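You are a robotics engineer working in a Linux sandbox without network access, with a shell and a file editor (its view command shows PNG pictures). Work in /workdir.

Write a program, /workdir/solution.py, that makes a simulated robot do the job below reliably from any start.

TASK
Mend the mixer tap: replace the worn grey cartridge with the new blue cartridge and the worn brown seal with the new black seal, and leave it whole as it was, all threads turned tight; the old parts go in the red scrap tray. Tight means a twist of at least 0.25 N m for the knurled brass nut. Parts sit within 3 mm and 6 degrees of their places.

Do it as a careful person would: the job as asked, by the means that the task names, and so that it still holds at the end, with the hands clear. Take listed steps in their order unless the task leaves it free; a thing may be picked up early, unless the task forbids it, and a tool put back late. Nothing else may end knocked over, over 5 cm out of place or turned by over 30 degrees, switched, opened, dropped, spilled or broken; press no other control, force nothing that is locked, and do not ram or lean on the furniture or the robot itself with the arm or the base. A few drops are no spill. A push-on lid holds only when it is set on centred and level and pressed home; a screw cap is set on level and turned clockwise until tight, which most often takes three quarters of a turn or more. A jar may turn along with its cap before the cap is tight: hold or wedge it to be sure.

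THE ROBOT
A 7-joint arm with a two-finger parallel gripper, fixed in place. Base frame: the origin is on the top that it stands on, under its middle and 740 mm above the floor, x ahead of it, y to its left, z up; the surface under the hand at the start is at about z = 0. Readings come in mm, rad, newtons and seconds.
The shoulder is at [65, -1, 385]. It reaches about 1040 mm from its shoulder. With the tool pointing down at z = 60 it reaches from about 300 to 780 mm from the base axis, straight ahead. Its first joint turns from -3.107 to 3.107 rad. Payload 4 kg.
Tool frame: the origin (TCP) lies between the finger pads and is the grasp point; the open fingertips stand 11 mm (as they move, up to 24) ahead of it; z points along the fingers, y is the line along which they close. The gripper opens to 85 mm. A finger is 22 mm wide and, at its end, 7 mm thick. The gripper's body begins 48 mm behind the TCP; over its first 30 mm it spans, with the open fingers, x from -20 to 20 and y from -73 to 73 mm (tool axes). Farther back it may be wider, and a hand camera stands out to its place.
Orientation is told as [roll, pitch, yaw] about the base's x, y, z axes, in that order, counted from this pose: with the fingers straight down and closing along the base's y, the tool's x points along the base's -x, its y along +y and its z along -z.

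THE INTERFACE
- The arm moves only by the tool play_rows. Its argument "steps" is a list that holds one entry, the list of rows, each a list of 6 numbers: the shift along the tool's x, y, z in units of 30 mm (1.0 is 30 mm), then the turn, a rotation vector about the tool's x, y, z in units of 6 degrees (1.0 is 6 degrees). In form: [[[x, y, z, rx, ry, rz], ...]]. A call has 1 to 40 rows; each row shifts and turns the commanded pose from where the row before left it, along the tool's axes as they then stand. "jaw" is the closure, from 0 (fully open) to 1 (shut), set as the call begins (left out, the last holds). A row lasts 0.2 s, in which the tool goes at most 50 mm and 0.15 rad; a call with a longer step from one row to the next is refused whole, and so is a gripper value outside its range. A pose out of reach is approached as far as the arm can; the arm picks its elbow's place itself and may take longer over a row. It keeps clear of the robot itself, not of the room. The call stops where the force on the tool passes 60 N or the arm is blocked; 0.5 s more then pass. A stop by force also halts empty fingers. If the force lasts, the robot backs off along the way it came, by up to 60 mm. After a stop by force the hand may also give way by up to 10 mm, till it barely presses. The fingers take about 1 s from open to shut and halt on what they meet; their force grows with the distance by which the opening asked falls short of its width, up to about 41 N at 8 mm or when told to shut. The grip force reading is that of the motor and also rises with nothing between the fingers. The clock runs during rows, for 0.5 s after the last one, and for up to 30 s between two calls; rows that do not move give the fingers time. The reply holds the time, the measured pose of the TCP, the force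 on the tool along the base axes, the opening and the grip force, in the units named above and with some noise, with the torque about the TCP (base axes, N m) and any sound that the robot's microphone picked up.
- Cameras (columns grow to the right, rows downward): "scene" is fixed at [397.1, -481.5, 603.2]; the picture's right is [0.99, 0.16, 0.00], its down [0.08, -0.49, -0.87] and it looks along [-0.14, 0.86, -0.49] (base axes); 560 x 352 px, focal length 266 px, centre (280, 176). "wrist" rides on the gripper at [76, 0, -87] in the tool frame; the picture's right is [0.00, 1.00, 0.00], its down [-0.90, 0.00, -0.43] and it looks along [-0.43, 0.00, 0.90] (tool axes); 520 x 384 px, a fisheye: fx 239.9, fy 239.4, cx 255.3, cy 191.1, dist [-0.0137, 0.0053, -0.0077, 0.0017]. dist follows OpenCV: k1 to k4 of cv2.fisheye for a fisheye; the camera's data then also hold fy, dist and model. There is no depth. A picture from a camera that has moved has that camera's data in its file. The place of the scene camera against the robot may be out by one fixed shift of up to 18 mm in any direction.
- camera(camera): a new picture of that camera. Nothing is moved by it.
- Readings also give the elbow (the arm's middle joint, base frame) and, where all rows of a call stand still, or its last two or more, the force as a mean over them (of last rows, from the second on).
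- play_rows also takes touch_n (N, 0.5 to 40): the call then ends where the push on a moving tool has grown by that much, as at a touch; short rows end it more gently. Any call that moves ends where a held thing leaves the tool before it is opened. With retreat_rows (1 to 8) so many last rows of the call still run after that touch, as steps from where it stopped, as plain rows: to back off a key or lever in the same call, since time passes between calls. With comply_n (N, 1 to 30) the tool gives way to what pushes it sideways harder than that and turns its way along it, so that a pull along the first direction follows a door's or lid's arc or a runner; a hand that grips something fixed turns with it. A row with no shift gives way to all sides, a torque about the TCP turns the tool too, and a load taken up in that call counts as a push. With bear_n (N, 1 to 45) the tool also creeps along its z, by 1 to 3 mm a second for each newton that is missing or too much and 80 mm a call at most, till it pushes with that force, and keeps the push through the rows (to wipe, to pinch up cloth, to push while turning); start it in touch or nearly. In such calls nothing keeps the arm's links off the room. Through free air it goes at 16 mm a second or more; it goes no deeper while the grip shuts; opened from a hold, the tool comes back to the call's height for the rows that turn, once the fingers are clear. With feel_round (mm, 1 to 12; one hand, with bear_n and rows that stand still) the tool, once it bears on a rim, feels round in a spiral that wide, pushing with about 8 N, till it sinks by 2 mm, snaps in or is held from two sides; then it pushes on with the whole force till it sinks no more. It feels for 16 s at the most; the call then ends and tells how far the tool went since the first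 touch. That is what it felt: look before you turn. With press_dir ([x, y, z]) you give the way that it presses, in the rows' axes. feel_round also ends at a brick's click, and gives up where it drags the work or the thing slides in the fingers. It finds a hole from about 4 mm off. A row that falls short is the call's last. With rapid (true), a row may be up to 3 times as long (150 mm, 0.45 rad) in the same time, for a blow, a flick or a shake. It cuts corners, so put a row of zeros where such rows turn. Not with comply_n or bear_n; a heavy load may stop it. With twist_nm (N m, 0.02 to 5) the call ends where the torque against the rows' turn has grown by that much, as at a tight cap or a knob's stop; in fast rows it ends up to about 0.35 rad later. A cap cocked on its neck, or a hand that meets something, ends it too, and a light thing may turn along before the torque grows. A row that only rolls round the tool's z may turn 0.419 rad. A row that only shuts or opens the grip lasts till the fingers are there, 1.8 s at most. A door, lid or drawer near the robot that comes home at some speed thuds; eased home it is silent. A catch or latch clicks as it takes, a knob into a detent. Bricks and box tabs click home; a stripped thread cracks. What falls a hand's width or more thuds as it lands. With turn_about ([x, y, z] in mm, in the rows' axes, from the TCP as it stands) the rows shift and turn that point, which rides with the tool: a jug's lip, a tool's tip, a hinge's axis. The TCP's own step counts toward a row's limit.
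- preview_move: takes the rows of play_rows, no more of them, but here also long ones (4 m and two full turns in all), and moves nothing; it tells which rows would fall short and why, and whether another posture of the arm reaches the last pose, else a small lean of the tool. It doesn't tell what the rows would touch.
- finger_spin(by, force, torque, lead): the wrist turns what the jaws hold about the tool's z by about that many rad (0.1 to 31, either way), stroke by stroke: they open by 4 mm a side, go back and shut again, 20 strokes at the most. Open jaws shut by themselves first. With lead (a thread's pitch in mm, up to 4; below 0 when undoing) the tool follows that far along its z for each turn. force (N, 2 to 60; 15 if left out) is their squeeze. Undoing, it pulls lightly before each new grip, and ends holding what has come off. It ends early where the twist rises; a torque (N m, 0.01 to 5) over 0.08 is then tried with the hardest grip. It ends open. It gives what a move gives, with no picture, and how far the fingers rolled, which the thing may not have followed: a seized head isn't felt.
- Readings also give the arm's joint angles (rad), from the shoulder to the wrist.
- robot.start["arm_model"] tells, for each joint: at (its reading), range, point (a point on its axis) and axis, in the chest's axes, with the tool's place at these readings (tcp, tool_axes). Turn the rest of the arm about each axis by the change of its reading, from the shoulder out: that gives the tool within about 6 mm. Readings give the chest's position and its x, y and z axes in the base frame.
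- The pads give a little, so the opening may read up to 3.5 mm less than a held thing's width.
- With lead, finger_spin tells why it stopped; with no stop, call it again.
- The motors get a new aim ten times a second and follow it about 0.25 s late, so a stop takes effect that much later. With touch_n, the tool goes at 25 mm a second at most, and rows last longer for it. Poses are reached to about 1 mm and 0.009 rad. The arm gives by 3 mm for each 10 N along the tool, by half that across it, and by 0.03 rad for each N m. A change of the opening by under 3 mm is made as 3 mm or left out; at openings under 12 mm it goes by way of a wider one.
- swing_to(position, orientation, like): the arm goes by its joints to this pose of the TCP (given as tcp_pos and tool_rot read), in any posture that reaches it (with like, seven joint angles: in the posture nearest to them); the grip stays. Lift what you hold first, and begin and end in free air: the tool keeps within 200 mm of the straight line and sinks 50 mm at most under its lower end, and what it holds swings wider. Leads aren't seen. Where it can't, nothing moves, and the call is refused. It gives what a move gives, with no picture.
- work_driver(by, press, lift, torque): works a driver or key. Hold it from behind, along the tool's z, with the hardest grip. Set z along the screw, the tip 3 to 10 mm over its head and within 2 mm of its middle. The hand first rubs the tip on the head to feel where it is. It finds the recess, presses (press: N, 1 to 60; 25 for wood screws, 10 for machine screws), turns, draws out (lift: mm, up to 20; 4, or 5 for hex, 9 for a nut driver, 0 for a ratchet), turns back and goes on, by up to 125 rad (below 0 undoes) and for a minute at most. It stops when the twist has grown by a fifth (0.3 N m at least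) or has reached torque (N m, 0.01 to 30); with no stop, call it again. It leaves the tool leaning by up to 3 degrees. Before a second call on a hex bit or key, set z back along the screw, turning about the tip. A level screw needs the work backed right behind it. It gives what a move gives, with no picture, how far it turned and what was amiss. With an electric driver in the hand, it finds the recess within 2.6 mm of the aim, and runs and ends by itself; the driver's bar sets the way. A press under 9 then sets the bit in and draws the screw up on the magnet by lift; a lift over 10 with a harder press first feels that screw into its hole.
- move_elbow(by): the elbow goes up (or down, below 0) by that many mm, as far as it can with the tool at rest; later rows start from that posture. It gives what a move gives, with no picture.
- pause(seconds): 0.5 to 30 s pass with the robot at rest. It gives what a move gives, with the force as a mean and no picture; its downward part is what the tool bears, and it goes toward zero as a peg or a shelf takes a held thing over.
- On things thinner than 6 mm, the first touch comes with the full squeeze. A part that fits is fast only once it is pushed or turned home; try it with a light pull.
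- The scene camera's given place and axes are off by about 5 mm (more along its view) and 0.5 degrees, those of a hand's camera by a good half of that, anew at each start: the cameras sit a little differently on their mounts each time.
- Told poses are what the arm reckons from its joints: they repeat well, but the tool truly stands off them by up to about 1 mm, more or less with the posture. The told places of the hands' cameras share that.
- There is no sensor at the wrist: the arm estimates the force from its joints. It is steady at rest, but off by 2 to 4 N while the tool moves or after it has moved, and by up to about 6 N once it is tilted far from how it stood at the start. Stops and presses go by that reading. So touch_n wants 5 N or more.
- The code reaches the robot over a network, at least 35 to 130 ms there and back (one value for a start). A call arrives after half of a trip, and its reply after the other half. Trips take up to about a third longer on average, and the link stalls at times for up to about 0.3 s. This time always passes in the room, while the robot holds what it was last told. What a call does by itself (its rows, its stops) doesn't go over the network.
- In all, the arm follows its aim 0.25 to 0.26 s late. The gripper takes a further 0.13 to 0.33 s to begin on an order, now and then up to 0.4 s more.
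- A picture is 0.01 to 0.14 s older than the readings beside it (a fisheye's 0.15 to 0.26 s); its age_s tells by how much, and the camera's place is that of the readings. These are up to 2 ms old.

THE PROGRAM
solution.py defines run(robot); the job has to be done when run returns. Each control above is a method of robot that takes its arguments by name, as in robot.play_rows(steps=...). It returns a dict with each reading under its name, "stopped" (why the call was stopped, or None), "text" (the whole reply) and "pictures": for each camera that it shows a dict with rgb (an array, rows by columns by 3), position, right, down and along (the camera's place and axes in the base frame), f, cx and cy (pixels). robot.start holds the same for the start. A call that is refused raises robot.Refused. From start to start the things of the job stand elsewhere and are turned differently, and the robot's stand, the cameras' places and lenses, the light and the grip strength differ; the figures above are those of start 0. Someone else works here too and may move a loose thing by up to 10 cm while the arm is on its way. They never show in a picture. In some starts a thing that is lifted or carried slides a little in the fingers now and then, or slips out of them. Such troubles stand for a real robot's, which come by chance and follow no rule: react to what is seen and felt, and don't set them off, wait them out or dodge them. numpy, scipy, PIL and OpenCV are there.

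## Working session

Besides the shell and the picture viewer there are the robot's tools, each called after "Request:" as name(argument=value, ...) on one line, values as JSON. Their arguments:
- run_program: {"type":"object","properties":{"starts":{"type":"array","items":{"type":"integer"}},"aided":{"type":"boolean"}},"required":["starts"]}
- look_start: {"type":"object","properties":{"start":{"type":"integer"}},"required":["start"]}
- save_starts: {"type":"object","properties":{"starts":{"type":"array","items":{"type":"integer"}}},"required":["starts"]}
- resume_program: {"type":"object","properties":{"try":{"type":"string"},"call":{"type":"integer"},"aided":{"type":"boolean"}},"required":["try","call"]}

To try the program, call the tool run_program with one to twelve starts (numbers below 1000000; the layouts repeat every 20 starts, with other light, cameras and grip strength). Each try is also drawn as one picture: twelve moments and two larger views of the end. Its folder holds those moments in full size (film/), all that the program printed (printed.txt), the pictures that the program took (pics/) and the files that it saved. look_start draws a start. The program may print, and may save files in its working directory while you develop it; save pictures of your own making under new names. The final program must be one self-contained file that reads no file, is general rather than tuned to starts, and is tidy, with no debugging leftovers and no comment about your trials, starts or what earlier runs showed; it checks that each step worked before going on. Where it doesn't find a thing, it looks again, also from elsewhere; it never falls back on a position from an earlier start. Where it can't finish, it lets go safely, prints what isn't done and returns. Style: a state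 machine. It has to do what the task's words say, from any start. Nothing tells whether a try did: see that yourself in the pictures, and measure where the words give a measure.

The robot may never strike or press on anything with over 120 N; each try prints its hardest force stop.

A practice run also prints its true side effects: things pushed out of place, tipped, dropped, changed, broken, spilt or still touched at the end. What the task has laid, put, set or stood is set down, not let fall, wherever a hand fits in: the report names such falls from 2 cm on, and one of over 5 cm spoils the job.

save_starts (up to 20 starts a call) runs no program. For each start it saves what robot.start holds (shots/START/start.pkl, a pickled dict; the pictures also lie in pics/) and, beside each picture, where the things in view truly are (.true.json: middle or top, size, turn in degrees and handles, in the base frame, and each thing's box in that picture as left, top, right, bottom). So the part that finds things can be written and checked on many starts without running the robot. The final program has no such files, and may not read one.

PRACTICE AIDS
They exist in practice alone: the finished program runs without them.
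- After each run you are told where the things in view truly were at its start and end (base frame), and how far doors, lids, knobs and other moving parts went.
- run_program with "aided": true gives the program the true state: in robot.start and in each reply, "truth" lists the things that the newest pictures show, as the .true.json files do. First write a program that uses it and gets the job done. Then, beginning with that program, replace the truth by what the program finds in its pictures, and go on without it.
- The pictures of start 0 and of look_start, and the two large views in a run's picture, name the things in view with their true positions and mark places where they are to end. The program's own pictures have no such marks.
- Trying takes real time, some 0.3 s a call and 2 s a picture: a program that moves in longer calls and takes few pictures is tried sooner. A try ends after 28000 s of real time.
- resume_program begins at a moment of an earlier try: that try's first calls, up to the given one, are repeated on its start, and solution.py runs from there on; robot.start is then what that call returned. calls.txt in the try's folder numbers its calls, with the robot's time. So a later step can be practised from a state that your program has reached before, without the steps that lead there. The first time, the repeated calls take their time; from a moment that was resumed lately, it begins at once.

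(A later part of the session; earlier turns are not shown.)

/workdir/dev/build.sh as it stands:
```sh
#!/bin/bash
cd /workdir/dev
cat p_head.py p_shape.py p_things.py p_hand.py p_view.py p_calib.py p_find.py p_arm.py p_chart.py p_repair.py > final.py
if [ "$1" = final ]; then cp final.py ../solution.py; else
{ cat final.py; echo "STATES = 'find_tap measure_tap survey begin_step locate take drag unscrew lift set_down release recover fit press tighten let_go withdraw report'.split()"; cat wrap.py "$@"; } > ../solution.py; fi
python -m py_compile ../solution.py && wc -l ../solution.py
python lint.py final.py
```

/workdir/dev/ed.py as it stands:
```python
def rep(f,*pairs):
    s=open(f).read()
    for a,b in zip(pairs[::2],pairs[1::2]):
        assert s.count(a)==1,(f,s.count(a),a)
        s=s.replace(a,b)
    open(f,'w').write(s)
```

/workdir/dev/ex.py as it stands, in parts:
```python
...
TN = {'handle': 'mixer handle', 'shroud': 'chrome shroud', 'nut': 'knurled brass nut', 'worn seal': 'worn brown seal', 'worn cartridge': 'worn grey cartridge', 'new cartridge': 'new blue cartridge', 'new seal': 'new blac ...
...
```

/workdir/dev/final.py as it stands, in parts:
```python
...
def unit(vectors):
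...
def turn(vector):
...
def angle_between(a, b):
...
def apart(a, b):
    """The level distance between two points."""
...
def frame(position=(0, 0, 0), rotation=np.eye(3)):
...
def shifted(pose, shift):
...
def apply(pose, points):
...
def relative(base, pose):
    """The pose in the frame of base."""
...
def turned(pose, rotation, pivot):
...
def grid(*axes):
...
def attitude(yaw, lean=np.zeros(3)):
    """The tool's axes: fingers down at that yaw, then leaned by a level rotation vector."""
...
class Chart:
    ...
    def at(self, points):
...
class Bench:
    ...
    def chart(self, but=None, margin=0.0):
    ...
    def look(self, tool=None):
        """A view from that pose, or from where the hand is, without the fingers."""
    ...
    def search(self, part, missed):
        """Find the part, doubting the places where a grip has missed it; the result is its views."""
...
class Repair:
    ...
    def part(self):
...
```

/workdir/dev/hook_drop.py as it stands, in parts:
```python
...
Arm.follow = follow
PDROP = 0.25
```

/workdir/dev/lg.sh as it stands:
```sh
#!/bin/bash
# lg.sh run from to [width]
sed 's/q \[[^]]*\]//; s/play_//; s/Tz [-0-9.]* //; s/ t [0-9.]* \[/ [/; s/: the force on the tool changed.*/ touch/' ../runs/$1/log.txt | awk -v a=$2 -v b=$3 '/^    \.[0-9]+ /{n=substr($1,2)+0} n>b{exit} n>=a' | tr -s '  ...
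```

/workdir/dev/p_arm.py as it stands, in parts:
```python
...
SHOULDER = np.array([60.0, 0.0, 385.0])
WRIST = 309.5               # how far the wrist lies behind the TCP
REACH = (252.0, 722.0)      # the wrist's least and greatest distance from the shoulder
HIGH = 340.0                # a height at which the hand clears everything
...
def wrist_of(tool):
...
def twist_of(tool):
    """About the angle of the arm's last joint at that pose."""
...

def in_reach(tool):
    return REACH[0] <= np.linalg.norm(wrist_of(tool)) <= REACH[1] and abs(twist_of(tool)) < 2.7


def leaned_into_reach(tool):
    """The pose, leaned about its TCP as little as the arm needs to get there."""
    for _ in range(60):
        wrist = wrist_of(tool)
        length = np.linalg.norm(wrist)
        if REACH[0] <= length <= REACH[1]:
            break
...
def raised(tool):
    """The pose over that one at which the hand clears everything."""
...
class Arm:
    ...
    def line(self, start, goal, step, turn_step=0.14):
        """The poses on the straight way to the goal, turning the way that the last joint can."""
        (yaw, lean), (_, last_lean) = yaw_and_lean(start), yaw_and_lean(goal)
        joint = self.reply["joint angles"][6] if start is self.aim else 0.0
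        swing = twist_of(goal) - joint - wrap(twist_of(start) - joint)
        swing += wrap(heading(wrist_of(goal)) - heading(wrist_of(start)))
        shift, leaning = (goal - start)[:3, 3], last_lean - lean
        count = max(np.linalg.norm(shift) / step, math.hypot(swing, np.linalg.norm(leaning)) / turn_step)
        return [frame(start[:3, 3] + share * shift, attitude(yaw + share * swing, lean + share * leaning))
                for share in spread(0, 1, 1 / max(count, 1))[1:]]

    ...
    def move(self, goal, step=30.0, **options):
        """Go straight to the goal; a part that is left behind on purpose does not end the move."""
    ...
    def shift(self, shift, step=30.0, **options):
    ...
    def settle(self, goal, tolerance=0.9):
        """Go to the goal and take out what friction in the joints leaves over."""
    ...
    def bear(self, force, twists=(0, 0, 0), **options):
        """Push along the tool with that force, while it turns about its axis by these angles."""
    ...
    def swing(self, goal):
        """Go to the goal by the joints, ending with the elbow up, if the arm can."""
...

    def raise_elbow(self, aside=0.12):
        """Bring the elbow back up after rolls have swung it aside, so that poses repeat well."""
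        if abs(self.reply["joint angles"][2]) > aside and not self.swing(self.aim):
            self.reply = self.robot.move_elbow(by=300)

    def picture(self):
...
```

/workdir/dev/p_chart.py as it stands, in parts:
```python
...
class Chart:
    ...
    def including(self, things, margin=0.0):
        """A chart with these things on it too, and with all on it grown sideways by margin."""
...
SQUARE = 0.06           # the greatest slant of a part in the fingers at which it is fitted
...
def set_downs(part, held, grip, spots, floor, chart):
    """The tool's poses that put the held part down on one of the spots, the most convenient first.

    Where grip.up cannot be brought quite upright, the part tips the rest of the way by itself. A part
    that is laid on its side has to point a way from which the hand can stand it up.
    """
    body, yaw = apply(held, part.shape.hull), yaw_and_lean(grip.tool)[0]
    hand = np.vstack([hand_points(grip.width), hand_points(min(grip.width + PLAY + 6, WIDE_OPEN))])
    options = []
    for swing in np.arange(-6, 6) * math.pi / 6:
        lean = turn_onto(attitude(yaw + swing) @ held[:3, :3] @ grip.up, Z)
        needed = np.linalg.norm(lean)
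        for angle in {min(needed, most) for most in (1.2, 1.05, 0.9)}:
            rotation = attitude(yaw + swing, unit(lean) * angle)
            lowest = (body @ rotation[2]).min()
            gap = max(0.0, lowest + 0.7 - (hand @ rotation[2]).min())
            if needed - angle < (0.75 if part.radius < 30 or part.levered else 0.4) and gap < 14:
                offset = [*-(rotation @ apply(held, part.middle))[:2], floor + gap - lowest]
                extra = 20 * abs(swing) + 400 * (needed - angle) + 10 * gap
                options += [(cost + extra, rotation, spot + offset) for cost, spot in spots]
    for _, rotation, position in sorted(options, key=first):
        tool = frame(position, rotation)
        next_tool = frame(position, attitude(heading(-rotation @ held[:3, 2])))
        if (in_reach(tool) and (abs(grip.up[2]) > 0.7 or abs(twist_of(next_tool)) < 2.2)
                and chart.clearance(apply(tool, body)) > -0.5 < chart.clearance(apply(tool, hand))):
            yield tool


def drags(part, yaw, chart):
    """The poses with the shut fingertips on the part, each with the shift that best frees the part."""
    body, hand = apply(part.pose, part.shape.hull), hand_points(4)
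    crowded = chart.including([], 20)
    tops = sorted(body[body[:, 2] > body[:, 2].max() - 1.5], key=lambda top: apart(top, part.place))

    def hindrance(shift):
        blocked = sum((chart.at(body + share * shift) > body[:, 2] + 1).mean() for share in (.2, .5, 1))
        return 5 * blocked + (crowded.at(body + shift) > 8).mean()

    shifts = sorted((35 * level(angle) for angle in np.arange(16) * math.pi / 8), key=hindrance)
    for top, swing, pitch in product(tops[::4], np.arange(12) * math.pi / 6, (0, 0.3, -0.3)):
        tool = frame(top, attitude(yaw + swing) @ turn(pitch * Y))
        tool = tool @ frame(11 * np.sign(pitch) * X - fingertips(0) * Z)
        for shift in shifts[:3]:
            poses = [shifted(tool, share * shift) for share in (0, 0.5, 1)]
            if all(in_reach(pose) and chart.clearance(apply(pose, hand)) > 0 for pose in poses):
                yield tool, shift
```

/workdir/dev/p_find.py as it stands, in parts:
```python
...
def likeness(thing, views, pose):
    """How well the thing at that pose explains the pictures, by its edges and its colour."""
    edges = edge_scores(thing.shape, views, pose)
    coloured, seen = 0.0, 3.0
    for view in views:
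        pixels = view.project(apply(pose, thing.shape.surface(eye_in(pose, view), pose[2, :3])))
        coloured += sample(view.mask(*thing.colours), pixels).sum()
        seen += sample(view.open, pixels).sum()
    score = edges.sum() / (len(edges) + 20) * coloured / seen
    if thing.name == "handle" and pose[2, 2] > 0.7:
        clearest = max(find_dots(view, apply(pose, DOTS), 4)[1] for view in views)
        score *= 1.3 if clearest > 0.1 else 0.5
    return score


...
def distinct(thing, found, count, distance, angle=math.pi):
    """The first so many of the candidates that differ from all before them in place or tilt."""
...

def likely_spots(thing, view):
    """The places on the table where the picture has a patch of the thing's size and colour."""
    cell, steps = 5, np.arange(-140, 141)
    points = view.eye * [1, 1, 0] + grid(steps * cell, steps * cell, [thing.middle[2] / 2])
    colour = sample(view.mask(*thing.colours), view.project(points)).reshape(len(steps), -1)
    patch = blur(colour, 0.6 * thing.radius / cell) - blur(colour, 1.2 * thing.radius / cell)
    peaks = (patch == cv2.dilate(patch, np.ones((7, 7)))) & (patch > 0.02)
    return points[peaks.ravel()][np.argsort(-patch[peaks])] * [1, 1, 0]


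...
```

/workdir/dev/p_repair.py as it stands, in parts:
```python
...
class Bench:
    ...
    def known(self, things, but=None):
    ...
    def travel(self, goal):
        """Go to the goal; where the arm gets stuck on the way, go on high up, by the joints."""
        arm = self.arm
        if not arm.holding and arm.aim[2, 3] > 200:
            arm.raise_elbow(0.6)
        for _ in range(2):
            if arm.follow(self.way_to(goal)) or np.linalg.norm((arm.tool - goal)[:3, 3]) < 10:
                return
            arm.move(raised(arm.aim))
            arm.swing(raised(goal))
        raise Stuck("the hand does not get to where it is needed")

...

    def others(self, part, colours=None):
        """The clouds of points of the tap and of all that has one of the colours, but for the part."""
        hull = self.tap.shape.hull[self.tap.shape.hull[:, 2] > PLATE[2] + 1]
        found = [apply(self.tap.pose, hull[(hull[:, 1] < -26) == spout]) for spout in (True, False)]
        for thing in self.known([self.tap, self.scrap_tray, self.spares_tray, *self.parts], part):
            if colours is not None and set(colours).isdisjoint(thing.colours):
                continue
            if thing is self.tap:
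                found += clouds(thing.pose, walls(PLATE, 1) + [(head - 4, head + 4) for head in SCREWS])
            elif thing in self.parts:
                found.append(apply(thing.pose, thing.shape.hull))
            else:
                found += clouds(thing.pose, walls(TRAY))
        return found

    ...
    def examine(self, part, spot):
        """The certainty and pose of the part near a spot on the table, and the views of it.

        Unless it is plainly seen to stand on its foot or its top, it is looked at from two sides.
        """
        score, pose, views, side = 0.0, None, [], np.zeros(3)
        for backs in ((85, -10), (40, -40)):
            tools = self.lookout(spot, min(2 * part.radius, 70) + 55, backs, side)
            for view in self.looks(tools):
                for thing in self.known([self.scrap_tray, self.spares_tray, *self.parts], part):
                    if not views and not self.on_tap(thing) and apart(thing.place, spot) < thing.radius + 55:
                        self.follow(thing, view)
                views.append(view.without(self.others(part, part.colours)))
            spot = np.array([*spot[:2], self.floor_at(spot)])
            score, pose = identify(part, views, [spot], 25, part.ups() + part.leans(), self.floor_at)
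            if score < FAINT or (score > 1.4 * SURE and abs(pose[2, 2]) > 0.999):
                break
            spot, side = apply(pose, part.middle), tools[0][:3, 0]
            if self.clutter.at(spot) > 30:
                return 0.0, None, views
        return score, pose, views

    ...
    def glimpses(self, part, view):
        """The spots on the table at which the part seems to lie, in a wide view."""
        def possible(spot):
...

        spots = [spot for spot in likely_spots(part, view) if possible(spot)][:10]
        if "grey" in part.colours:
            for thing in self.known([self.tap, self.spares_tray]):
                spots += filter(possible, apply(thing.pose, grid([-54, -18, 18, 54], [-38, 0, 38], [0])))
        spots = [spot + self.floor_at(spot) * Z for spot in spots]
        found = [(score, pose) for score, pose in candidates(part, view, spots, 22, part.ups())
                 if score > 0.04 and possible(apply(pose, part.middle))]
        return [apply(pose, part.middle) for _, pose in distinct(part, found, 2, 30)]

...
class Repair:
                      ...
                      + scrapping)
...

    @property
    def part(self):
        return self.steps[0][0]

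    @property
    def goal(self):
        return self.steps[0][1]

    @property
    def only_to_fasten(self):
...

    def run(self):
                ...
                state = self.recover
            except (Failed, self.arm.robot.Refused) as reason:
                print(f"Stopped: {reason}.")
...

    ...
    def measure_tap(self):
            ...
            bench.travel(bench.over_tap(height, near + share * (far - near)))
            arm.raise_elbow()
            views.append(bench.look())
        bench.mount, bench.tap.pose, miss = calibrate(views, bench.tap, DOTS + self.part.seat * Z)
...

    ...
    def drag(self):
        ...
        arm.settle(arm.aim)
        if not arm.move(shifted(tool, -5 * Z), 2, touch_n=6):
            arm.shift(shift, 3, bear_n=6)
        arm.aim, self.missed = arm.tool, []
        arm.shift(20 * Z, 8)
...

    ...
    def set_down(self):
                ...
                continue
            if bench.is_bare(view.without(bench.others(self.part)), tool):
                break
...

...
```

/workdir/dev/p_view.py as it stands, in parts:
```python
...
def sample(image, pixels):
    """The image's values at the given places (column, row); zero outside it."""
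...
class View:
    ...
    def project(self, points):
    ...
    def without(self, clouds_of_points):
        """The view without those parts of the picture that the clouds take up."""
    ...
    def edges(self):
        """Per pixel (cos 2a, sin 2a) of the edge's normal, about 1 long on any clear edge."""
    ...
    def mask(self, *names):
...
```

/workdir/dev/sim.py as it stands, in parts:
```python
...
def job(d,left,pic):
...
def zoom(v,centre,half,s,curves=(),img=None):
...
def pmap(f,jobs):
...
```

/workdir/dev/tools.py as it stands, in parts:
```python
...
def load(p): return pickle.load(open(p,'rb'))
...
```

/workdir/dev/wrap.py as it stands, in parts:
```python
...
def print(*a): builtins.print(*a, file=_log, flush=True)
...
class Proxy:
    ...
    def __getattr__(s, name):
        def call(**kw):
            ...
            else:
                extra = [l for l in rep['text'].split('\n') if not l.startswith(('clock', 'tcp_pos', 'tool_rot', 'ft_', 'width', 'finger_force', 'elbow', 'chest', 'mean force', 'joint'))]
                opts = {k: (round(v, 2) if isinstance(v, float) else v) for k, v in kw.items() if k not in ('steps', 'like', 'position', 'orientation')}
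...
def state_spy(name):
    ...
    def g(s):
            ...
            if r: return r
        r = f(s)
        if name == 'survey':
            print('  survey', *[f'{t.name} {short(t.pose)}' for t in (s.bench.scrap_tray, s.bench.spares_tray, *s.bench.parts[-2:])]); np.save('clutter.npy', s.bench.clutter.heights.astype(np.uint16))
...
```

```bash
cd /workdir/dev; ./lg.sh 031_start0 580 596; echo; ./lg.sh 031_start5 36 145 | grep -v '^ \.' | uniq | grep -v follow | head -22;  ./lg.sh 031_start5 985 1000 | grep -v '^ \.' | uniq| head; ./lg.sh 031_start5 612 655 | grep -v '^ \.' | uniq | grep -v follow; cat > x8.py <<'E'
# x8.py run left pics... : views round the truth of the current part + chart
from ex import *
d,left=sys.argv[1],int(sys.argv[2]); ps=list(map(int,sys.argv[3:])); R=job(d,left,ps[0]); b=R.bench; part=R.part; vs=[look(R,p) for p in ps]
T=[t for v in vs for t in v.pic['truth'] if t['name']==TN[part.name]][0]; c=np.array(T['centre'])
g=grid(np.arange(-150,150,1),np.arange(-150,150,1),[0])@b.tap.pose[:3,:3].T+c*[1,1,0]
h=b.chart(part).at(g).reshape(300,300).T[::-1]
cv2.imwrite('/tmp/a.png',np.hstack([cv2.applyColorMap(np.clip(h*2,0,255).astype(np.uint8),cv2.COLORMAP_JET)]+[zoom(v,c,100,1.5)[...,::-1] for v in vs]))
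E
ls ../runs/031_start5/p9[89]*.pkl; python x8.py 031_start5 3 $(ls ../runs/031_start5/p9[89]?.pkl | tail -4 | grep -o 'p9[0-9]*' | tr -d p)
```

```text
 .580 3 [ -22.9 -211.8 95.6] L0.5 F [-1.8, 1.1, 0.5] w 81.6 stops so far: 1, the hardest at 60 N
 .581 1 [ -23. -211.2 95.6] L0.6 F [-1.9, 1.3, 0.6] w 81.6 stops so far: 1, the hardest at 60 N
 T [ -20.4 -199.8 16. ] tilt 0 yaw -116.0 [0.0, 32.0]
 examine(nut) -> (0.55 <[ -19.5 -199.3 0. ] tilt 0 yaw -43>) p582 1.5s
 truth - mine [-0.4 -1. 0. ] tilt 0 yaw -116.0 -2
TAKE [nut] call 582 t 881.0
 choose_grip() -> Grip<[ -19.5 -199.3 29.2] tilt 180 yaw -10> w45+14.0 up[0. 0. 1.] p582 0.2s
 .583 1 {'jaw': 0.31} [ -22.1 -211.9 95.2] L0.6 F [-1.1, 0.5, 0.5] w 58.8 stops so far: 1, the hardest at 60 N
 .584 11 [ -22.6 -200.4 63.6] L0.7 F [1.1, 1.7, 1.8] w 58.8 stops so far: 1, the hardest at 60 N
 .585 swing [ -19.2 -199.6 69.2] L0.3 F [0.2, 2.3, -1.2] w 58.8 stops so far: 1, the hardest at 60 N
 .586 1 [ -19.3 -199.6 69. ] L0.3 F [0.2, 2.3, -1.2] w 58.8 stops so far: 1, the hardest at 60 N
 T [ -20.4 -199.8 16. ] tilt 0 yaw -116.0 [0.0, 32.0]
 L[take] nut 0.57 <[ -19.6 -200.2 0. ] tilt 0 yaw -42>
 .588 9 {'touch_n': 12} [ -20.2 -200.5 29.4] L0.3 F [-1.0, 1.8, 2.2] w 58.8 stops so far: 1, the hardest at 60 N
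 .589 1 {'jaw': 1.0} [ -19.9 -199.8 29.3] L0.2 F [0.0, 0.7, 2.0] w 43.9 stops so far: 1, the hardest at 60 N
LIFT [nut] call 589 t 892.5
 .590 1 [ -19.9 -199.8 29.3] L0.2 F [0.1, 0.8, 1.8] w 43.9 stops so far: 1, the hardest at 60 N
 T [ -20.4 -199.8 16. ] tilt 0 yaw -116.0 [0.0, 32.0]
 fit_in_hand() -> ([-0.44, 0.28, 0.0] 0.48) p591 0.1s
FIT [nut] call 591 t 893.2
 .592 19 [ -10.9 -108.3 107.3] L0.2 F [1.5, -0.2, 0.1] w 22.1 stops so far: 1, the hardest at 60 N | stopped in row 9: the held thing left the tool; t
RECOVER [nut] call 592 t 895.7
The nut has slipped out of the fingers.
 .593 1 {'jaw': 0.31} [ -10.9 -108.2 107.4] L0.2 F [1.5, -0.2, 0.2] w 58.8 stops so far: 1, the hardest at 60 N
 .594 2 [ -10.2 -108.1 158.3] L0.2 F [1.5, 1.9, 0.4] w 58.8 stops so far: 1, the hardest at 60 N
 .595 pause {'seconds': 2} [ -10.6 -108.5 157.6] L0.2 F [0.9, 0.9, 0.6] w 58.8 stops so far: 1, the hardest at 60 N
LOCATE [nut] call 595 t 900.9
 .596 1 {'jaw': 0.0} [ -10.6 -108.4 157.6] L0.2 F [0.9, 1.0, 0.5] w 84.7 stops so far: 1, the hardest at 60 N

 T [ 0.4 -31.4 119. ] tilt 2 yaw 7.0 [105.0, 133.0]
 L[is_seated] handle 0.44 <[ 0.1 -0.6 107.2] tilt 0 yaw 0>
 is_seated() -> True p37 0.2s
 truth - mine [ 0.5 -1.1 0. ] tilt 2 yaw 7.0 7
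TAKE [handle] call 37 t 57.7
 choose_grip() -> Grip<[ 0. 0. 131.7] tilt 180 yaw -90> w42+14.0 up[0. 0. 1.] p37 0.1s
LIFT [handle] call 41 t 64.5
SET_DOWN [handle] call 43 t 66.9
FORCED DROP
RECOVER [handle] call 45 t 71.2
The handle has slipped out of the fingers.
LOCATE [handle] call 48 t 75.8
 T [-137.6 112. 40. ] tilt 90 yaw -81.0 [-9.0, 88.0]
 examine(handle) -> (0.08 <[-486. 64.2 57.8] tilt 155 yaw -92>) p55 2.3s
 T [-137.6 112. 40. ] tilt 90 yaw -81.0 [-9.0, 88.0]
 examine(handle) -> (0.00 None) p64 4.3s
 T [-137.6 112. 40. ] tilt 90 yaw -81.0 [-9.0, 88.0]
 examine(handle) -> (0.07 <[-14.1 -27.3 26.8] tilt 90 yaw -102>) p101 14.1s
 T [-137.6 112. 40. ] tilt 90 yaw -81.0 [-9.0, 88.0]
 T [-137.6 112. 40. ] tilt 90 yaw -81.0 [-9.0, 88.0]
 examine(handle) -> (0.13 <[-152.7 -186.4 29. ] tilt 180 yaw 53>) p116 14.3s
 T [-137.6 112. 40. ] tilt 90 yaw -81.0 [-9.0, 88.0]
 T [-137.6 112. 40. ] tilt 90 yaw -81.0 [-9.0, 88.0]
 examine(handle) -> (0.25 <[-148.7 86.4 20.8] tilt 90 yaw -84>) p999 12.9s
 truth - mine [ 0.8 1.5 -0.4] tilt 90 yaw -81.0 -78
TAKE [handle] call 999 t 1816.8
DRAG [handle] call 999 t 1816.8
Stopped: there is no room to grip the handle.
LET_GO [handle] call 999 t 1816.8
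WITHDRAW [handle] call 999 t 1816.8
REPORT [handle] call 1000 t 1827.8
Not done: handle fitted.
 T [ 18.9 -87. 4. ] tilt 0 yaw 137.0 [0.0, 7.0]
 examine(pressure ring) -> (0.54 <[ 18.7 -87.1 0. ] tilt 0 yaw 172>) p621 1.1s
 truth - mine [0.2 0.1 0.5] tilt 0 yaw 137.0 179
TAKE [pressure ring] call 621 t 1116.2
 choose_grip() -> None p621 0.4s
DRAG [pressure ring] call 621 t 1116.2
LOCATE [pressure ring] call 626 t 1130.7
 T [ 52.2 -77.9 4. ] tilt 0 yaw 137.0 [0.0, 7.0]
 examine(pressure ring) -> (0.55 <[ 52.3 -78.1 0. ] tilt 0 yaw 113>) p633 1.2s
 truth - mine [-0.1 0.2 0.5] tilt 0 yaw 137.0 120
TAKE [pressure ring] call 633 t 1140.4
 choose_grip() -> None p633 0.4s
DRAG [pressure ring] call 633 t 1140.4
LOCATE [pressure ring] call 640 t 1156.8
 T [ 87.1 -81. 4. ] tilt 0 yaw 137.0 [0.0, 7.0]
 examine(pressure ring) -> (0.59 <[ 87.4 -80.8 0. ] tilt 0 yaw -7>) p647 1.1s
 truth - mine [-0.2 -0.3 0.5] tilt 0 yaw 137.0 0
TAKE [pressure ring] call 647 t 1165.9
 choose_grip() -> Grip<[ 87.4 -80.8 23.9] tilt 180 yaw -105> w35+14.0 up[0. 0. 1.] p647 0.1s
 T [ 87.1 -81. 4. ] tilt 0 yaw 137.0 [0.0, 7.0]
 L[take] pressure ring 0.57 <[ 87.3 -81. 0. ] tilt 0 yaw -7>
LOCATE [pressure ring] call 654 t 1175.2
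../runs/031_start5/p98.pkl
../runs/031_start5/p980.pkl
../runs/031_start5/p983.pkl
../runs/031_start5/p986.pkl
../runs/031_start5/p990.pkl
../runs/031_start5/p993.pkl
../runs/031_start5/p996.pkl
../runs/031_start5/p999.pkl
```

View /tmp/a.png

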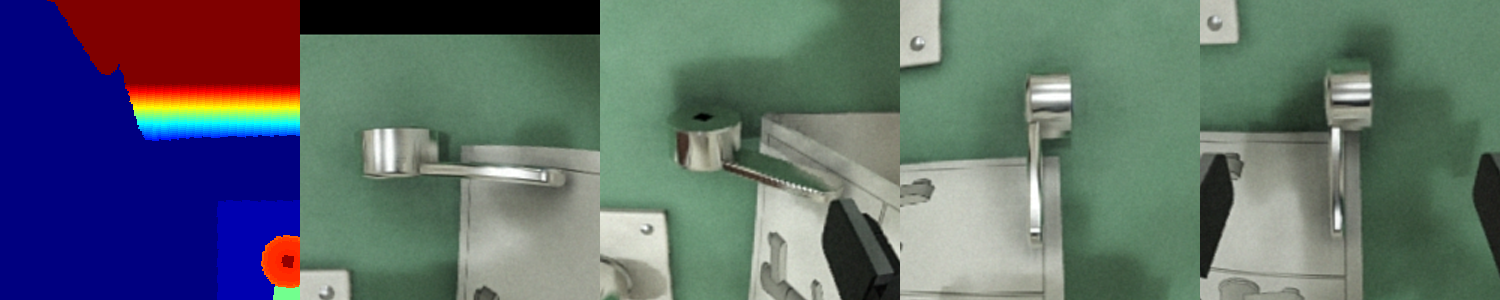

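```bash
cd /workdir/dev; n=$(grep -m1 'stops so far' ../runs/031_start0/log.txt | awk '{print substr($1,2)}'); ./lg.sh 031_start0 $((n-7)) $((n+6)) 190 | sed 's/stops so far: 1, the hardest at 60 N//'; ./lg.sh 031_start5 648 664 | grep -v follow; ./lg.sh 031_start5 418 426;  ./lg.sh 031_start2 540 548
```

```text
 .569 12 [ -32. -198.9 34.5] L64.6 F [0.1, 0.8, -1.3] w 43.9 
 .570 12 {'touch_n': 7} [ -31.2 -198.5 23.8] L64.7 F [-0.2, -1.3, 2.5] w 43.9 stopped in row 8 touch
RELEASE [nut] call 570 t 864.6
 .571 1 {'jaw': 0.31} [ -32. -198. 23.7] L64.7 F [0.4, 0.7, 2.2] w 59.2 
 .572 5 [ -76.3 -190. 44.9] L64.6 F [0.9, 1.2, -0.9] w 59.2 
LOCATE [nut] call 572 t 867.3
 .573 1 {'jaw': 0.0} [ -76.6 -190. 44.8] L64.6 F [0.7, 0.9, -0.8] w 85.3 
 .574 17 [ -76.2 -190. 47.8] L60.7 F [0.5, -1.0, -0.6] w 85.3 out of reach, approached as far as the arm can: row 1 (row 1: joint 4,
 .575 10 [ -76.3 -190. 49.4] L60.7 F [1.2, 0.1, -0.2] w 85.3 out of reach, approached as far as the arm can: row 1 (row 1: joint 4,
 .576 swing [ -46.9 -275.4 17.9] L29.7 F [3.4, 5.5, 8.1] w 83.3  | stopped: the force on the tool passed its limit at 60 N (the readings 
 .577 8 [ -22.9 -115.6 94.6] L0.7 F [-0.6, 1.9, -0.1] w 81.6 
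 .578 1 [ -22.3 -116.3 94.2] L0.6 F [-0.5, 2.0, 0.2] w 81.6 
 T [ -20.4 -199.8 16. ] tilt 0 yaw -116.0 [0.0, 32.0]
 .580 3 [ -22.9 -211.8 95.6] L0.5 F [-1.8, 1.1, 0.5] w 81.6 
 .581 1 [ -23. -211.2 95.6] L0.6 F [-1.9, 1.3, 0.6] w 81.6 
 T [ -20.4 -199.8 16. ] tilt 0 yaw -116.0 [0.0, 32.0]
 examine(nut) -> (0.55 <[ -19.5 -199.3 0. ] tilt 0 yaw -43>) p582 1.5s
 truth - mine [-0.4 -1. 0. ] tilt 0 yaw -116.0 -2
TAKE [nut] call 582 t 881.0
 choose_grip() -> Grip<[ -19.5 -199.3 29.2] tilt 180 yaw -10> w45+14.0 up[0. 0. 1.] p582 0.2s
 .648 1 {'jaw': 0.42} [ 62.9 -88.1 86.8] L0.2 F [0.2, -0.2, 0.1] w 49.2 
 .649 6 [ 87.4 -81.8 60.3] L0.4 F [-0.6, 0.3, 0.1] w 49.2 
 .650 1 [ 86.9 -80.4 63.5] L0.3 F [0.0, -1.0, -0.4] w 49.2 
 .651 1 [ 87.2 -80.5 63.4] L0.3 F [-0.1, -1.2, -0.2] w 49.2 
 T [ 87.1 -81. 4. ] tilt 0 yaw 137.0 [0.0, 7.0]
 L[take] pressure ring 0.57 <[ 87.3 -81. 0. ] tilt 0 yaw -7>
 .653 9 {'touch_n': 12} [ 93.9 -82. 32.5] L1.4 F [1.8, -1.5, 11.5] w 52.0 
 .654 2 [ 87.2 -81.2 63.8] L0.2 F [-0.9, -0.1, -0.5] w 49.2 
LOCATE [pressure ring] call 654 t 1175.2
 .655 1 {'jaw': 0.0} [ 87.4 -81.1 63.9] L0.2 F [-1.4, -0.4, -0.8] w 85.2 
 .656 5 [ 86.4 3.9 106.4] L0.2 F [-0.5, -0.7, 0.8] w 85.2 
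 .657 1 [ 86.5 3.7 106.7] L0.3 F [-0.8, -0.7, 0.7] w 85.2 
 T [ 87.1 -81. 4. ] tilt 0 yaw 137.0 [0.0, 7.0]
 .659 4 [ 86.6 -91.5 89.5] L0.4 F [-0.6, -0.4, 0.1] w 85.2 
 .660 1 [ 86.5 -91.4 89.6] L0.3 F [0.5, -0.4, -0.1] w 85.2 
 T [ 87.1 -81. 4. ] tilt 0 yaw 137.0 [0.0, 7.0]
 examine(pressure ring) -> (0.59 <[ 87.3 -80.8 0. ] tilt 0 yaw -74>) p661 4.5s
 truth - mine [-0.1 -0.3 0.5] tilt 0 yaw 137.0 -67
TAKE [pressure ring] call 661 t 1181.2
 choose_grip() -> Grip<[ 87.3 -80.8 23.9] tilt 180 yaw 0> w35+7.0 up[0. 0. 1.] p661 0.1s
 .662 1 {'jaw': 0.51} [ 86.5 -91.3 89.6] L0.3 F [0.5, -0.2, -0.2] w 42.5 
 .663 13 [ 86.9 -80.8 63.6] L0.2 F [0.4, -1.6, 0.8] w 42.5 
 .664 swing [ 87.6 -81. 63.6] L0.3 F [-0.9, -0.9, -0.6] w 42.5 
 .419 3 [194.7 -26.4 124.2] L0.6 F [-1.3, 0.5, -0.5] w 85.2 
 .420 1 [194.6 -27.1 124.8] L0.4 F [-1.5, -0.4, -0.7] w 85.2 
 T [155. -26.7 19. ] tilt 90 yaw 114.0 [1.0, 36.0]
 examine(worn cartridge) -> (0.37 <[120.2 -37.2 19. ] tilt 90 yaw 106>) p421 10.4s
 truth - mine [0.3 0.3 0. ] tilt 90 yaw 114.0 113
TAKE [worn cartridge] call 421 t 804.1
DRAG [worn cartridge] call 421 t 804.1
 .422 1 {'jaw': 1.0} [194.5 -26.8 124.7] L0.3 F [-1.5, -2.0, -1.1] w 0.0 
 .423 13 [149.3 -28.6 73.3] L0.2 F [-0.1, -1.2, -0.4] w 0.0 
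 .424 10 {'touch_n': 6} [151.2 -28.8 57.2] L0.2 F [-1.1, -1.8, 5.5] w 0.0 
 .425 3 [149.1 -29. 74.1] L0.1 F [-0.4, -1.1, -2.5] w 0.0 
LOCATE [worn cartridge] call 425 t 817.7
 .426 1 {'jaw': 0.0} [149.1 -28.7 72.9] L0.1 F [0.1, -1.6, -1.4] w 85.2 
 .540 15 [-103. -286.1 82.6] L0.1 F [-0.1, 0.0, -2.1] w 29.5 
 .541 1 [-102.7 -285.6 82.9] L0.2 F [0.1, -0.3, -2.1] w 29.5 
 T [ -77.5 -293.8 66. ] tilt 92 yaw -149.0 [41.0, 90.0]
 is_bare True 0.00 open 0.46 p542
 .543 14 [ -81.4 -292.3 69.1] L44.1 F [-0.2, 0.8, 0.4] w 29.5 out of reach, approached as far as the arm can: row 11 (row 11: joint 
 .544 10 [ -81.6 -292.6 341.2] L0.3 F [0.5, -0.3, -0.9] w 29.5 
 .546 35 [ -81.8 -291.5 39.6] L46.4 F [1.2, 0.0, -0.1] w 29.5 out of reach, approached as far as the arm can: row 31 (row 31: joint 
 .547 16 {'touch_n': 7} [ -79.6 -291.8 24.6] L58.9 F [0.4, 0.1, -1.8] w 29.5 stopped in row 11 touch
RELEASE [new cartridge] call 547 t 918.6
 .548 1 {'jaw': 0.48} [ -80.4 -292.3 24.6] L58.9 F [-0.3, -0.3, 0.0] w 44.4 
```

```bash
cd /workdir/dev; python - <<'E'
from sim import *
M=load('../shots/0/start.pkl')['arm_model']
for k in ('at','range','point','axis','tcp'): print(k,np.array(M[k]).round(2).tolist())
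E
grep -h -o 'out of reach.*' ../runs/0{25,27,29,31}_start*/log.txt | sed 's/row [0-9]*/row/g' | sort | uniq -c; grep -h 'preview' ../runs/0{25,27,29,31}_start*/log.txt | sed 's/[0-9]\+\.[0-9]*/N/g' | cut -c1-150| sort | uniq -c | sort -rn | head -20; grep -E '^    \.54[0-9] ' ../runs/031_start2/log.txt | grep -o ' L[0-9.]*\|q \[[^]]*\]' | paste - -; grep -h -E 'touch_n.: 7.* L[4-7][0-9]\.' ../runs/0{25,27,29,31}_start*/log.txt | grep -o 'q \[[^]]*\]' | tr '\n' ' '
```

```text
at [1.46, 0.38, -0.1, 1.5, 0.04, 1.27, 1.58]
range [[-3.05, 3.05], [-2.2, 2.2], [-3.05, 3.05], [0.03, 2.53], [-3.05, 3.05], [-2.04, 2.04], [-3.05, 3.05]]
point [[60.0, 0.0, -128.3], [65.3, -0.6, 0.0], [80.2, 75.7, 195.6], [82.4, 152.9, 391.4], [77.5, 351.9, 329.4], [78.1, 453.0, 297.8], [77.9, 453.1, 130.3]]
axis [[0.0, 0.0, 1.0], [-0.99, 0.11, 0.0], [-0.04, -0.37, -0.93], [-1.0, 0.02, 0.04], [-0.01, -0.95, 0.3], [-1.0, 0.01, 0.0], [0.0, -0.0, 1.0]]
tcp [77.9, 453.3, -11.7]
      2 out of reach, approached as far as the arm can: row
      4 out of reach, approached as far as the arm can: row (row: joint 
      1 out of reach, approached as far as the arm can: row (row: joint 4 
      4 out of reach, approached as far as the arm can: row (row: joint 4,
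      1 out of reach, approached as far as the arm can: row (row: joint 6 
      1 out of reach, approached as far as the arm can: row (row: the ar
     46 out of reach, approached as far as the arm can: row (row: the arm 
     14       preview None
      2       preview 'row 4, 5, 6 (row 4: joint 4 at its end (1 is at the shoulder); short by N mm and N rad; no clear posture reaches the last pose from her
      2       preview 'row 3, 4, 5, 6, 7, 8 (row 3: joint 4 at its end (1 is at the shoulder); short by N mm and N rad; no clear posture reaches the last pose
      1       preview 'row 4, 5, 6, 7, 8 (row 4: joint 4 at its end (1 is at the shoulder); short by N mm and N rad; another posture of the arm reaches the la
      1       preview 'row 3, 4, 5, 6, 7 (row 3: joint 4, 6 at its end (1 is at the shoulder); short by N mm and N rad; no clear posture reaches the last pose
      1       preview "row 6 (row 6: the arm would meet the robot's body; short by N mm and N rad; no clear posture reaches the last pose from here; it does w
 L0.1	q [0.5 0.4 0.7]
 L0.2	q [0.5 0.4 0.7]
 L44.1	q [-1.1 -2.   0.9]
 L0.3	q [-1.9 -1.7  2.1]
 L46.4	q [-0.9 -2.1  0.8]
 L58.9	q [-0.2 -2.1 -0.2]
 L58.9	q [-0.2 -2.1 -0.2]
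 L58.9	q [-0.2 -2.  -0.3]
q [-0.8  1.3  2.3] q [-0.9  1.3  2.2] q [ 0.7  0.  -1.9] q [-0.1 -1.8  0.4] q [-0.4 -1.5  0.8] q [-0.8  0.8  2.1] q [ 0.3 -1.8 -0.6] q [ 0.8 -0.7 -1.4] q [-0.2 -2.1 -0.2] q [ 0.5  1.8 -2.4] 
```

```bash
cd /workdir/dev; cat > x9.py <<'E'
from sim import *
import re
M=load('../shots/0/start.pkl')['arm_model']
def fk(q):
    T=np.eye(4)
    for a,p,ax,x in zip(M['at'],M['point'],M['axis'],q): T=T@turned(np.eye(4),turn(unit(np.array(ax))*(x-a)),np.array(p))
    return shifted(T@frame(M['tcp'],np.array(M['tool_axes']).T),385*Z)
def ik(tool,q3,q0):
    def f(v):
        d=relative(tool,fk(np.insert(v,2,q3))); return [*d[:3,3],*300*Rotation.from_matrix(d[:3,:3]).as_rotvec()]
    return np.insert(least_squares(f,np.delete(q0,2)).x,2,q3)
for r in (350,500,650):
    tool=frame([r,0,65],attitude(2.)); qa=ik(tool,0,[0,.7,0,1.6,0,.85,-1.1]); q=qa
    for q3 in (.2,.4,.6,.8,1.):
        q=ik(tool,q3,q); print(r,q3,(fk((q+qa)/2)-tool)[:3,3].round(),end='; ')
    print()
o=[]
for d in glob.glob('../runs/0[23][179]_start*/log.txt'):
    prev=None
    for l in open(d):
        m=re.search(r't [\d.]+ \[([^\]]*)\] L([\d.]+).*q \[([^\]]*)\]',l)
        if m:
            v=np.array((m[1]+' '+m[2]+' '+m[3]).split(),float)
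            if ' swing ' in l and prev is not None and prev[2]<200: o.append(prev)
            prev=v
o=np.array(o)
for a,b in ((0,120),(120,200)): k=o[(o[:,2]>a)&(o[:,2]<=b)]; print(len(k),np.percentile(abs(k[:,4]),[50,90,97,100]),(k[:,5]<0).sum())
E
python x9.py
```

```text
350 0.2 [14. -6. -0.]; 350 0.4 [ 27. -13.  -2.]; 350 0.6 [ 39. -20.  -4.]; 350 0.8 [ 51. -27.  -8.]; 350 1.0 [ 61. -36. -15.]; 
500 0.2 [-3. -0. -1.]; 500 0.4 [-11.  -2.  -4.]; 500 0.6 [-25.  -7. -10.]; 500 0.8 [-45. -13. -16.]; 500 1.0 [-70. -22. -24.]; 
650 0.2 [-2. -0. -1.]; 650 0.4 [-7. -1. -5.]; 650 0.6 [-17.  -4. -12.]; 650 0.8 [-30.  -9. -20.]; 650 1.0 [-46. -17. -30.]; 
50 [0.3  0.7  0.95 1.2 ] 5
128 [0.4 0.8 0.9 1.1] 0
```

```bash
cd /workdir/dev; grep -h -B1 ' move_' ../runs/0*/log.txt | tr -s ' ' | cut -c1-230 | head -30
```

```text
 examine(handle) -> (0.23 <[-540.7 58.1 24.4] tilt 178 yaw -97>) p65 1.3s
 .73 move_ {'by': 300} t 124.6 [-457.1 86.8 339.7] L0.2 F [-0.2, -0.7, -0.5] Tz -0.02 w 85.2 q [-1.7 1.1 2.1] out of reach, approached as far as the arm can: row 1
--
 .69 play_ 4 t 122.7 [-457.3 88. 340.6] L0.2 F [-1.3, 0.9, -1.1] Tz 0.02 w 85.2 q [-2.2 1.7 1. ] 
 .72 move_ {'by': 300} t 127.9 [-457.4 88.1 340. ] L0.1 F [-0.7, 0.1, -1.8] Tz 0.04 w 85.2 q [-1.8 1.1 2.1] out of reach, approached as far as the arm can: row 1
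```

```bash
cd /workdir/dev; python - <<'E'
from ed import rep
rep('p_arm.py','''def in_reach(tool):
    return REACH[0] <= np.linalg.norm(wrist_of(tool)) <= REACH[1] and abs(twist_of(tool)) < 2.7
''','''def in_reach(tool):
    """Whether the elbow and the wrist's joints stay off their ends at that pose."""
    wrist = wrist_of(tool)
    length = np.linalg.norm(wrist)
    if not REACH[0] <= length <= REACH[1]:
        return False
    dip = math.acos((length ** 2 + FOREARM ** 2 - UPPER_ARM ** 2) / (2 * length * FOREARM))
    forearm = turn(dip * unit(np.cross(Z, wrist))) @ wrist
    return angle_between(forearm, tool[:3, 2]) < 1.85 and abs(twist_of(tool)) < 2.7
''','WRIST = 309.5 ','UPPER_ARM, FOREARM = 420.5, 314.4\nWRIST = 309.5 ',
'''    def raise_elbow(self, aside=0.12):
        """Bring the elbow back up after rolls have swung it aside, so that poses repeat well."""
        if abs(self.reply["joint angles"][2]) > aside and not self.swing(self.aim):
            self.reply = self.robot.move_elbow(by=300)
''','''    def raise_elbow(self):
        """Bring the elbow back up after rolls have swung it aside, so that poses repeat well.

        A wide swing takes the tool far off its place on the way, and so is made high up.
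        """
        aim = self.aim
        if self.askew > 0.3:
            self.reply = self.robot.move_elbow(by=300)
        if self.askew > 0.4:
            if self.move(raised(aim)):
                self.swing(self.aim)
            self.move(aim)
        elif self.askew > 0.12:
            self.swing(aim)
''','''    @property
    def opening(self):''','''    @property
    def askew(self):
        """How far the arm is from the posture with the elbow straight up."""
        joints = np.abs(self.reply["joint angles"])
        return max(joints[2], joints[4] / 3)

    @property
    def opening(self):''',
'''        count = max(np.linalg.norm(shift) / step, math.hypot(swing, np.linalg.norm(leaning)) / turn_step)
''','''        count = max(np.linalg.norm(shift) / step, (abs(swing) + np.linalg.norm(leaning)) / turn_step)
''')
rep('p_repair.py','''        if not arm.holding and arm.aim[2, 3] > 200:
            arm.raise_elbow(0.6)
''','''        if not arm.holding and arm.height > 200 and arm.askew > 0.6:
            arm.raise_elbow()
''','''            arm.swing(raised(goal))
''','''            if arm.height > HIGH - 50:
                arm.swing(raised(goal))
''','''        arm.raise_elbow()
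        arm.settle(shifted(grip.tool, back))''','''        if angle_between(back, Z) < SQUARE:
            arm.raise_elbow()
        arm.settle(shifted(grip.tool, back))''',
'''        if not arm.move(shifted(tool, -5 * Z), 2, touch_n=6):
            arm.shift(shift, 3, bear_n=6)
''','''        arm.move(tool, 2, touch_n=7)
        arm.bear(6)
        arm.shift(shift, 3, bear_n=6)
''',
'''        spots = [spot for spot in likely_spots(part, view) if possible(spot)][:10]
''','''        ground = self.chart(part) if "grey" in part.colours else self.clutter
        spots = [spot for spot in likely_spots(part, view, ground) if possible(spot)][:10]
''',
'except (Failed, self.arm.robot.Refused) as reason:','except Exception as reason:')
rep('p_find.py','''def likely_spots(thing, view):
    """The places on the table where the picture has a patch of the thing's size and colour."""''','''def likely_spots(thing, view, chart=None):
    """The places where the picture has a patch of the thing's size and colour, and the chart none."""''',
'''    colour = sample(view.mask(*thing.colours), view.project(points)).reshape(len(steps), -1)
''','''    colour = sample(view.mask(*thing.colours), view.project(points))
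    colour = (colour * (chart.at(points) == 0 if chart else 1)).reshape(len(steps), -1)
''','''    score = edges.sum() / (len(edges) + 20) * coloured / seen
''','''    share = coloured / seen if "grey" in thing.colours else min(1.0, 1.35 * coloured / seen)
    score = edges.sum() / (len(edges) + 20) * share
''')
rep('p_repair.py','''ground = self.chart(part) if "grey" in part.colours else self.clutter
''','''white = self.known([self.tap, self.spares_tray]) if "grey" in part.colours else []
        ground = self.clutter.including(white)
''','''        if "grey" in part.colours:
            for thing in self.known([self.tap, self.spares_tray]):
                spots += filter(possible, apply(thing.pose, grid([-54, -18, 18, 54], [-38, 0, 38], [0])))
''','''        for thing in white:
            spots += filter(possible, apply(thing.pose, grid([-54, -18, 18, 54], [-38, 0, 38], [0])))
''','distinct(part, found, 2, 30)','distinct(part, found, 3, 30)')
rep('p_chart.py','''        if (in_reach(tool) and (abs(grip.up[2]) > 0.7 or abs(twist_of(next_tool)) < 2.2)
''','''        if (math.hypot(*wrist_of(tool)[:2]) > REACH[0] and in_reach(tool)
                and (abs(grip.up[2]) > 0.7 or abs(twist_of(next_tool)) < 2.2)
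''','''    tops = sorted(body[body[:, 2] > body[:, 2].max() - 1.5], key=lambda top: apart(top, part.place))
''','''    tops = body[body[:, 2] > chart.including([part], 8).at(body) - 2]
    tops = sorted(tops, key=lambda top: apart(top, part.place))
''','product(tops[::4],','product(tops[::1 + len(tops) // 20],')
E
python x3.py | cut -c1-200 | grep -v '^([0-9]'; cat > x10.py <<'E'
# glimpses on wide views
from ex import *
cs=[]
for d in sorted(sum((glob.glob(f'../runs/{a}_start*') for a in sys.argv[1:]),[])):
    left=15; z=0; n=0; st=''; cnt=0
    for l in open(d+'/log.txt'):
        if l.startswith('BEGIN_STEP'): left-=1
        if re.match('[A-Z_]+ \\[',l): st=l.split()[0]; cnt=0
        if m:=re.match(r'    \.(\d+) .* t [\d.]+ \[([^\]]*)\]',l):
            n=int(m[1]); z=float(m[2].split()[2])
            if st=='LOCATE' and z>232 and os.path.exists(f'{d}/p{n+1}.pkl') and cnt<3: cs.append((d[8:],left,n+1)); cnt+=1
def f(c):
    R=job(*c); b=R.bench; part=R.part; part.pose=None; v=look(R,c[2]); T=[t for t in v.pic['truth'] if t['name']==TN[part.name]]
    if not T: return
    g=b.glimpses(part,v.without(b.others(part,part.colours))); ds=[round(apart(s,T[0]['centre'])) for s in g]
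    return c,part.name,ds,round(apart(v.eye,T[0]['centre'])),apply(np.linalg.inv(b.tap.pose),T[0]['centre']).round()
o=pmap(f,cs); print(len(o),sum(len(x[2]) for x in o))
for x in o:
    if not x[2] or x[2][0]>20: print(*x)
E
time python x10.py 029 031
```

```text
85 227
('029_start14', 13, 83) shroud [373, 238, 202] 324 [168. 130.  19.]
('029_start14', 13, 98) shroud [205, 278] 394 [168. 130.  19.]
('029_start14', 10, 220) worn seal [244, 1, 217] 213 [115. 138.   4.]
('029_start2', 10, 203) worn seal [69, 0, 76] 80 [194.  -6.   8.]
('029_start2', 9, 249) worn cartridge [223, 1, 41] 139 [132.  53.  15.]
('029_start2', 9, 264) worn cartridge [265, 17, 40] 101 [132.  53.  15.]
('029_start3', 13, 79) shroud [116, 9, 148] 221 [-302.  -33.   25.]
('029_start5', 10, 314) worn seal [171, 92, 24] 234 [116.  34.  14.]
('029_start5', 10, 376) worn seal [87, 157, 20] 234 [118.  35.  15.]
('029_start7', 12, 152) nut [23] 178 [-14. -47.  71.]
('029_start7', 12, 155) nut [106] 105 [-14. -47.  71.]
('029_start9', 11, 200) pressure ring [512, 1, 245] 200 [-93. -49.   4.]
('029_start9', 10, 232) worn seal [237, 222, 278] 113 [ -15. -123.    4.]
('029_start9', 3, 624) handle [354, 1, 332] 52 [-131.  -11.   13.]
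('031_start2', 14, 61) handle [29, 255, 250] 88 [ -42. -159.   13.]
('031_start2', 8, 445) new cartridge [29, 8] 96 [ -43. -109.   15.]
('031_start5', 14, 104) handle [21, 12, 273] 272 [-138.  112.   40.]
('031_start6', 13, 75) shroud [189, 2, 241] 116 [ 89. -15.  26.]multiprocessing.pool.RemoteTraceback: 
"""
Traceback (most recent call last):
  File "/workdir/dev/x3.py", line 7, in f
    R=job(d,left,pic); b=R.bench; part=R.part; ch=b.chart(part); rests=list(part.rests(False))
                                                                       ~~~~^^^^^^^^^^^^^^^^^^^
  File "p_things", line 71, in rests
TypeError: 'bool' object is not iterable
"""

The above exception was the direct cause of the following exception:

Traceback (most recent call last):
  File "/workdir/dev/x3.py", line 29, in <module>
    r=pmap(f,range(400)); from collections import Counter
  File "/workdir/dev/sim.py", line 33, in pmap
    with Pool(2) as P: return [r for r in P.map(f,jobs,1) if r is not None]
                                          ~~~~~^^^^^^^^^^
TypeError: 'bool' object is not iterable

real	3m29.238s
user	6m41.738s
sys	0m0.336s
```

```bash
cd /workdir/dev; python - <<'E'
from ed import rep
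rep('p_repair.py','''    def others(self, part, colours=None):
        """The clouds of points of the tap and of all that has one of the colours, but for the part."""''','''    def others(self, part, alike_only=True):
        """The clouds of points of the tap and of the other things that could be taken for the part."""''',
'''            if colours is not None and set(colours).isdisjoint(thing.colours):
''','''            if alike_only and set(part.colours).isdisjoint(thing.colours) and not (part.flat and thing.flat):
''','bench.others(self.part))','bench.others(self.part, False))')
E
sed -i 's/others(part, part.colours)/others(part)/' p_repair.py; sed -i 's/others(part,part.colours)/others(part)/' x10.py; sed -i 's/part.rests(False)/part.rests(part.ups())/' x3.py; python x3.py | cut -c1-200 | grep -v '^([0-9]' | grep -v "worn"; sed -i 's/PDROP = 0.25/PDROP = 0.3/' hook_drop.py
python - <<'E'
from ed import rep
rep('wrap.py',"        r = f(s)\n","""        try: r = f(s)
        except (Failed, Slipped): raise
        except Exception: print(traceback.format_exc()); raise
""","'mean force', 'joint'))]","'mean force', 'joint', 'stops so'))]")
E
./build.sh hook_drop.py
```

```text
('handle', (0, 0.0)) {'': 7} t 0.2
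('handle', (90, -2.4)) {'25>90 25>90 25>90 25>90 25>90 25>90 25>90': 2, '42>0': 1} t 0.2
('handle', (90, -1.6)) {'19>90 19>0': 3, '19>0': 5} t 0.2
('handle', (90, -0.7)) {'25>90 25>90 25>90 25>90 25>90 25>90 25>90': 9, '42>0': 1} t 0.2
('handle', (90, 0.1)) {'42>0': 4, '25>90 42>0': 3} t 0.2
('handle', (90, 3.0)) {'42>0': 8, 'drag': 1, '25>90 42>0': 1} t 0.2
('handle', (180, 3.1)) {'42>90 42>0': 8, '42>180 42>90 42>0': 1} t 0.5
('new cartridge', (0, 0)) {'': 15, '22>0': 1} t 0.3
('new cartridge', (90, 0)) {'30>0': 2, '22>0': 14, '22>90 22>0': 2, 'drag': 1, '72>90 22>0': 1} t 0.9
('new cartridge', (180, 0)) {'30>90 22>0': 15, '30>90 30>0': 1} t 0.5
('new seal', (0, 0)) {'': 37, '33>0': 7} t 0.2
('new seal', (90, 0)) {'drag': 4, '33>0': 1, '33>180 drag': 1} t 0.4
('nut', (0, 0)) {'': 13, '45>0': 1} t 0.2
('nut', (90, 0)) {'45>0': 11, '45>90 45>0': 1, '32>90 45>0': 2} t 0.2
('nut', (180, 0)) {'45>90 45>0': 18} t 0.4
('pressure ring', (0, 0)) {'': 35, '35>0': 5, 'drag': 2} t 0.4
('pressure ring', (90, 0)) {'drag': 2, '35>0': 2, '35>180': 2} t 0.1
('shroud', (0, 0)) {'': 17, '51>0': 2} t 0.3
('shroud', (90, 0)) {'51>0': 12, '51>90 51>0': 5} t 0.3
('shroud', (180, 0)) {'51>90 51>0': 16} t 0.4
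1961 ../solution.py
unused globals set()
unused attrs set()
long lines [330, 594, 734, 897, 1119, 1167, 1335, 1350, 1472, 1522, 1554, 1574, 1591, 1698, 1766]
```

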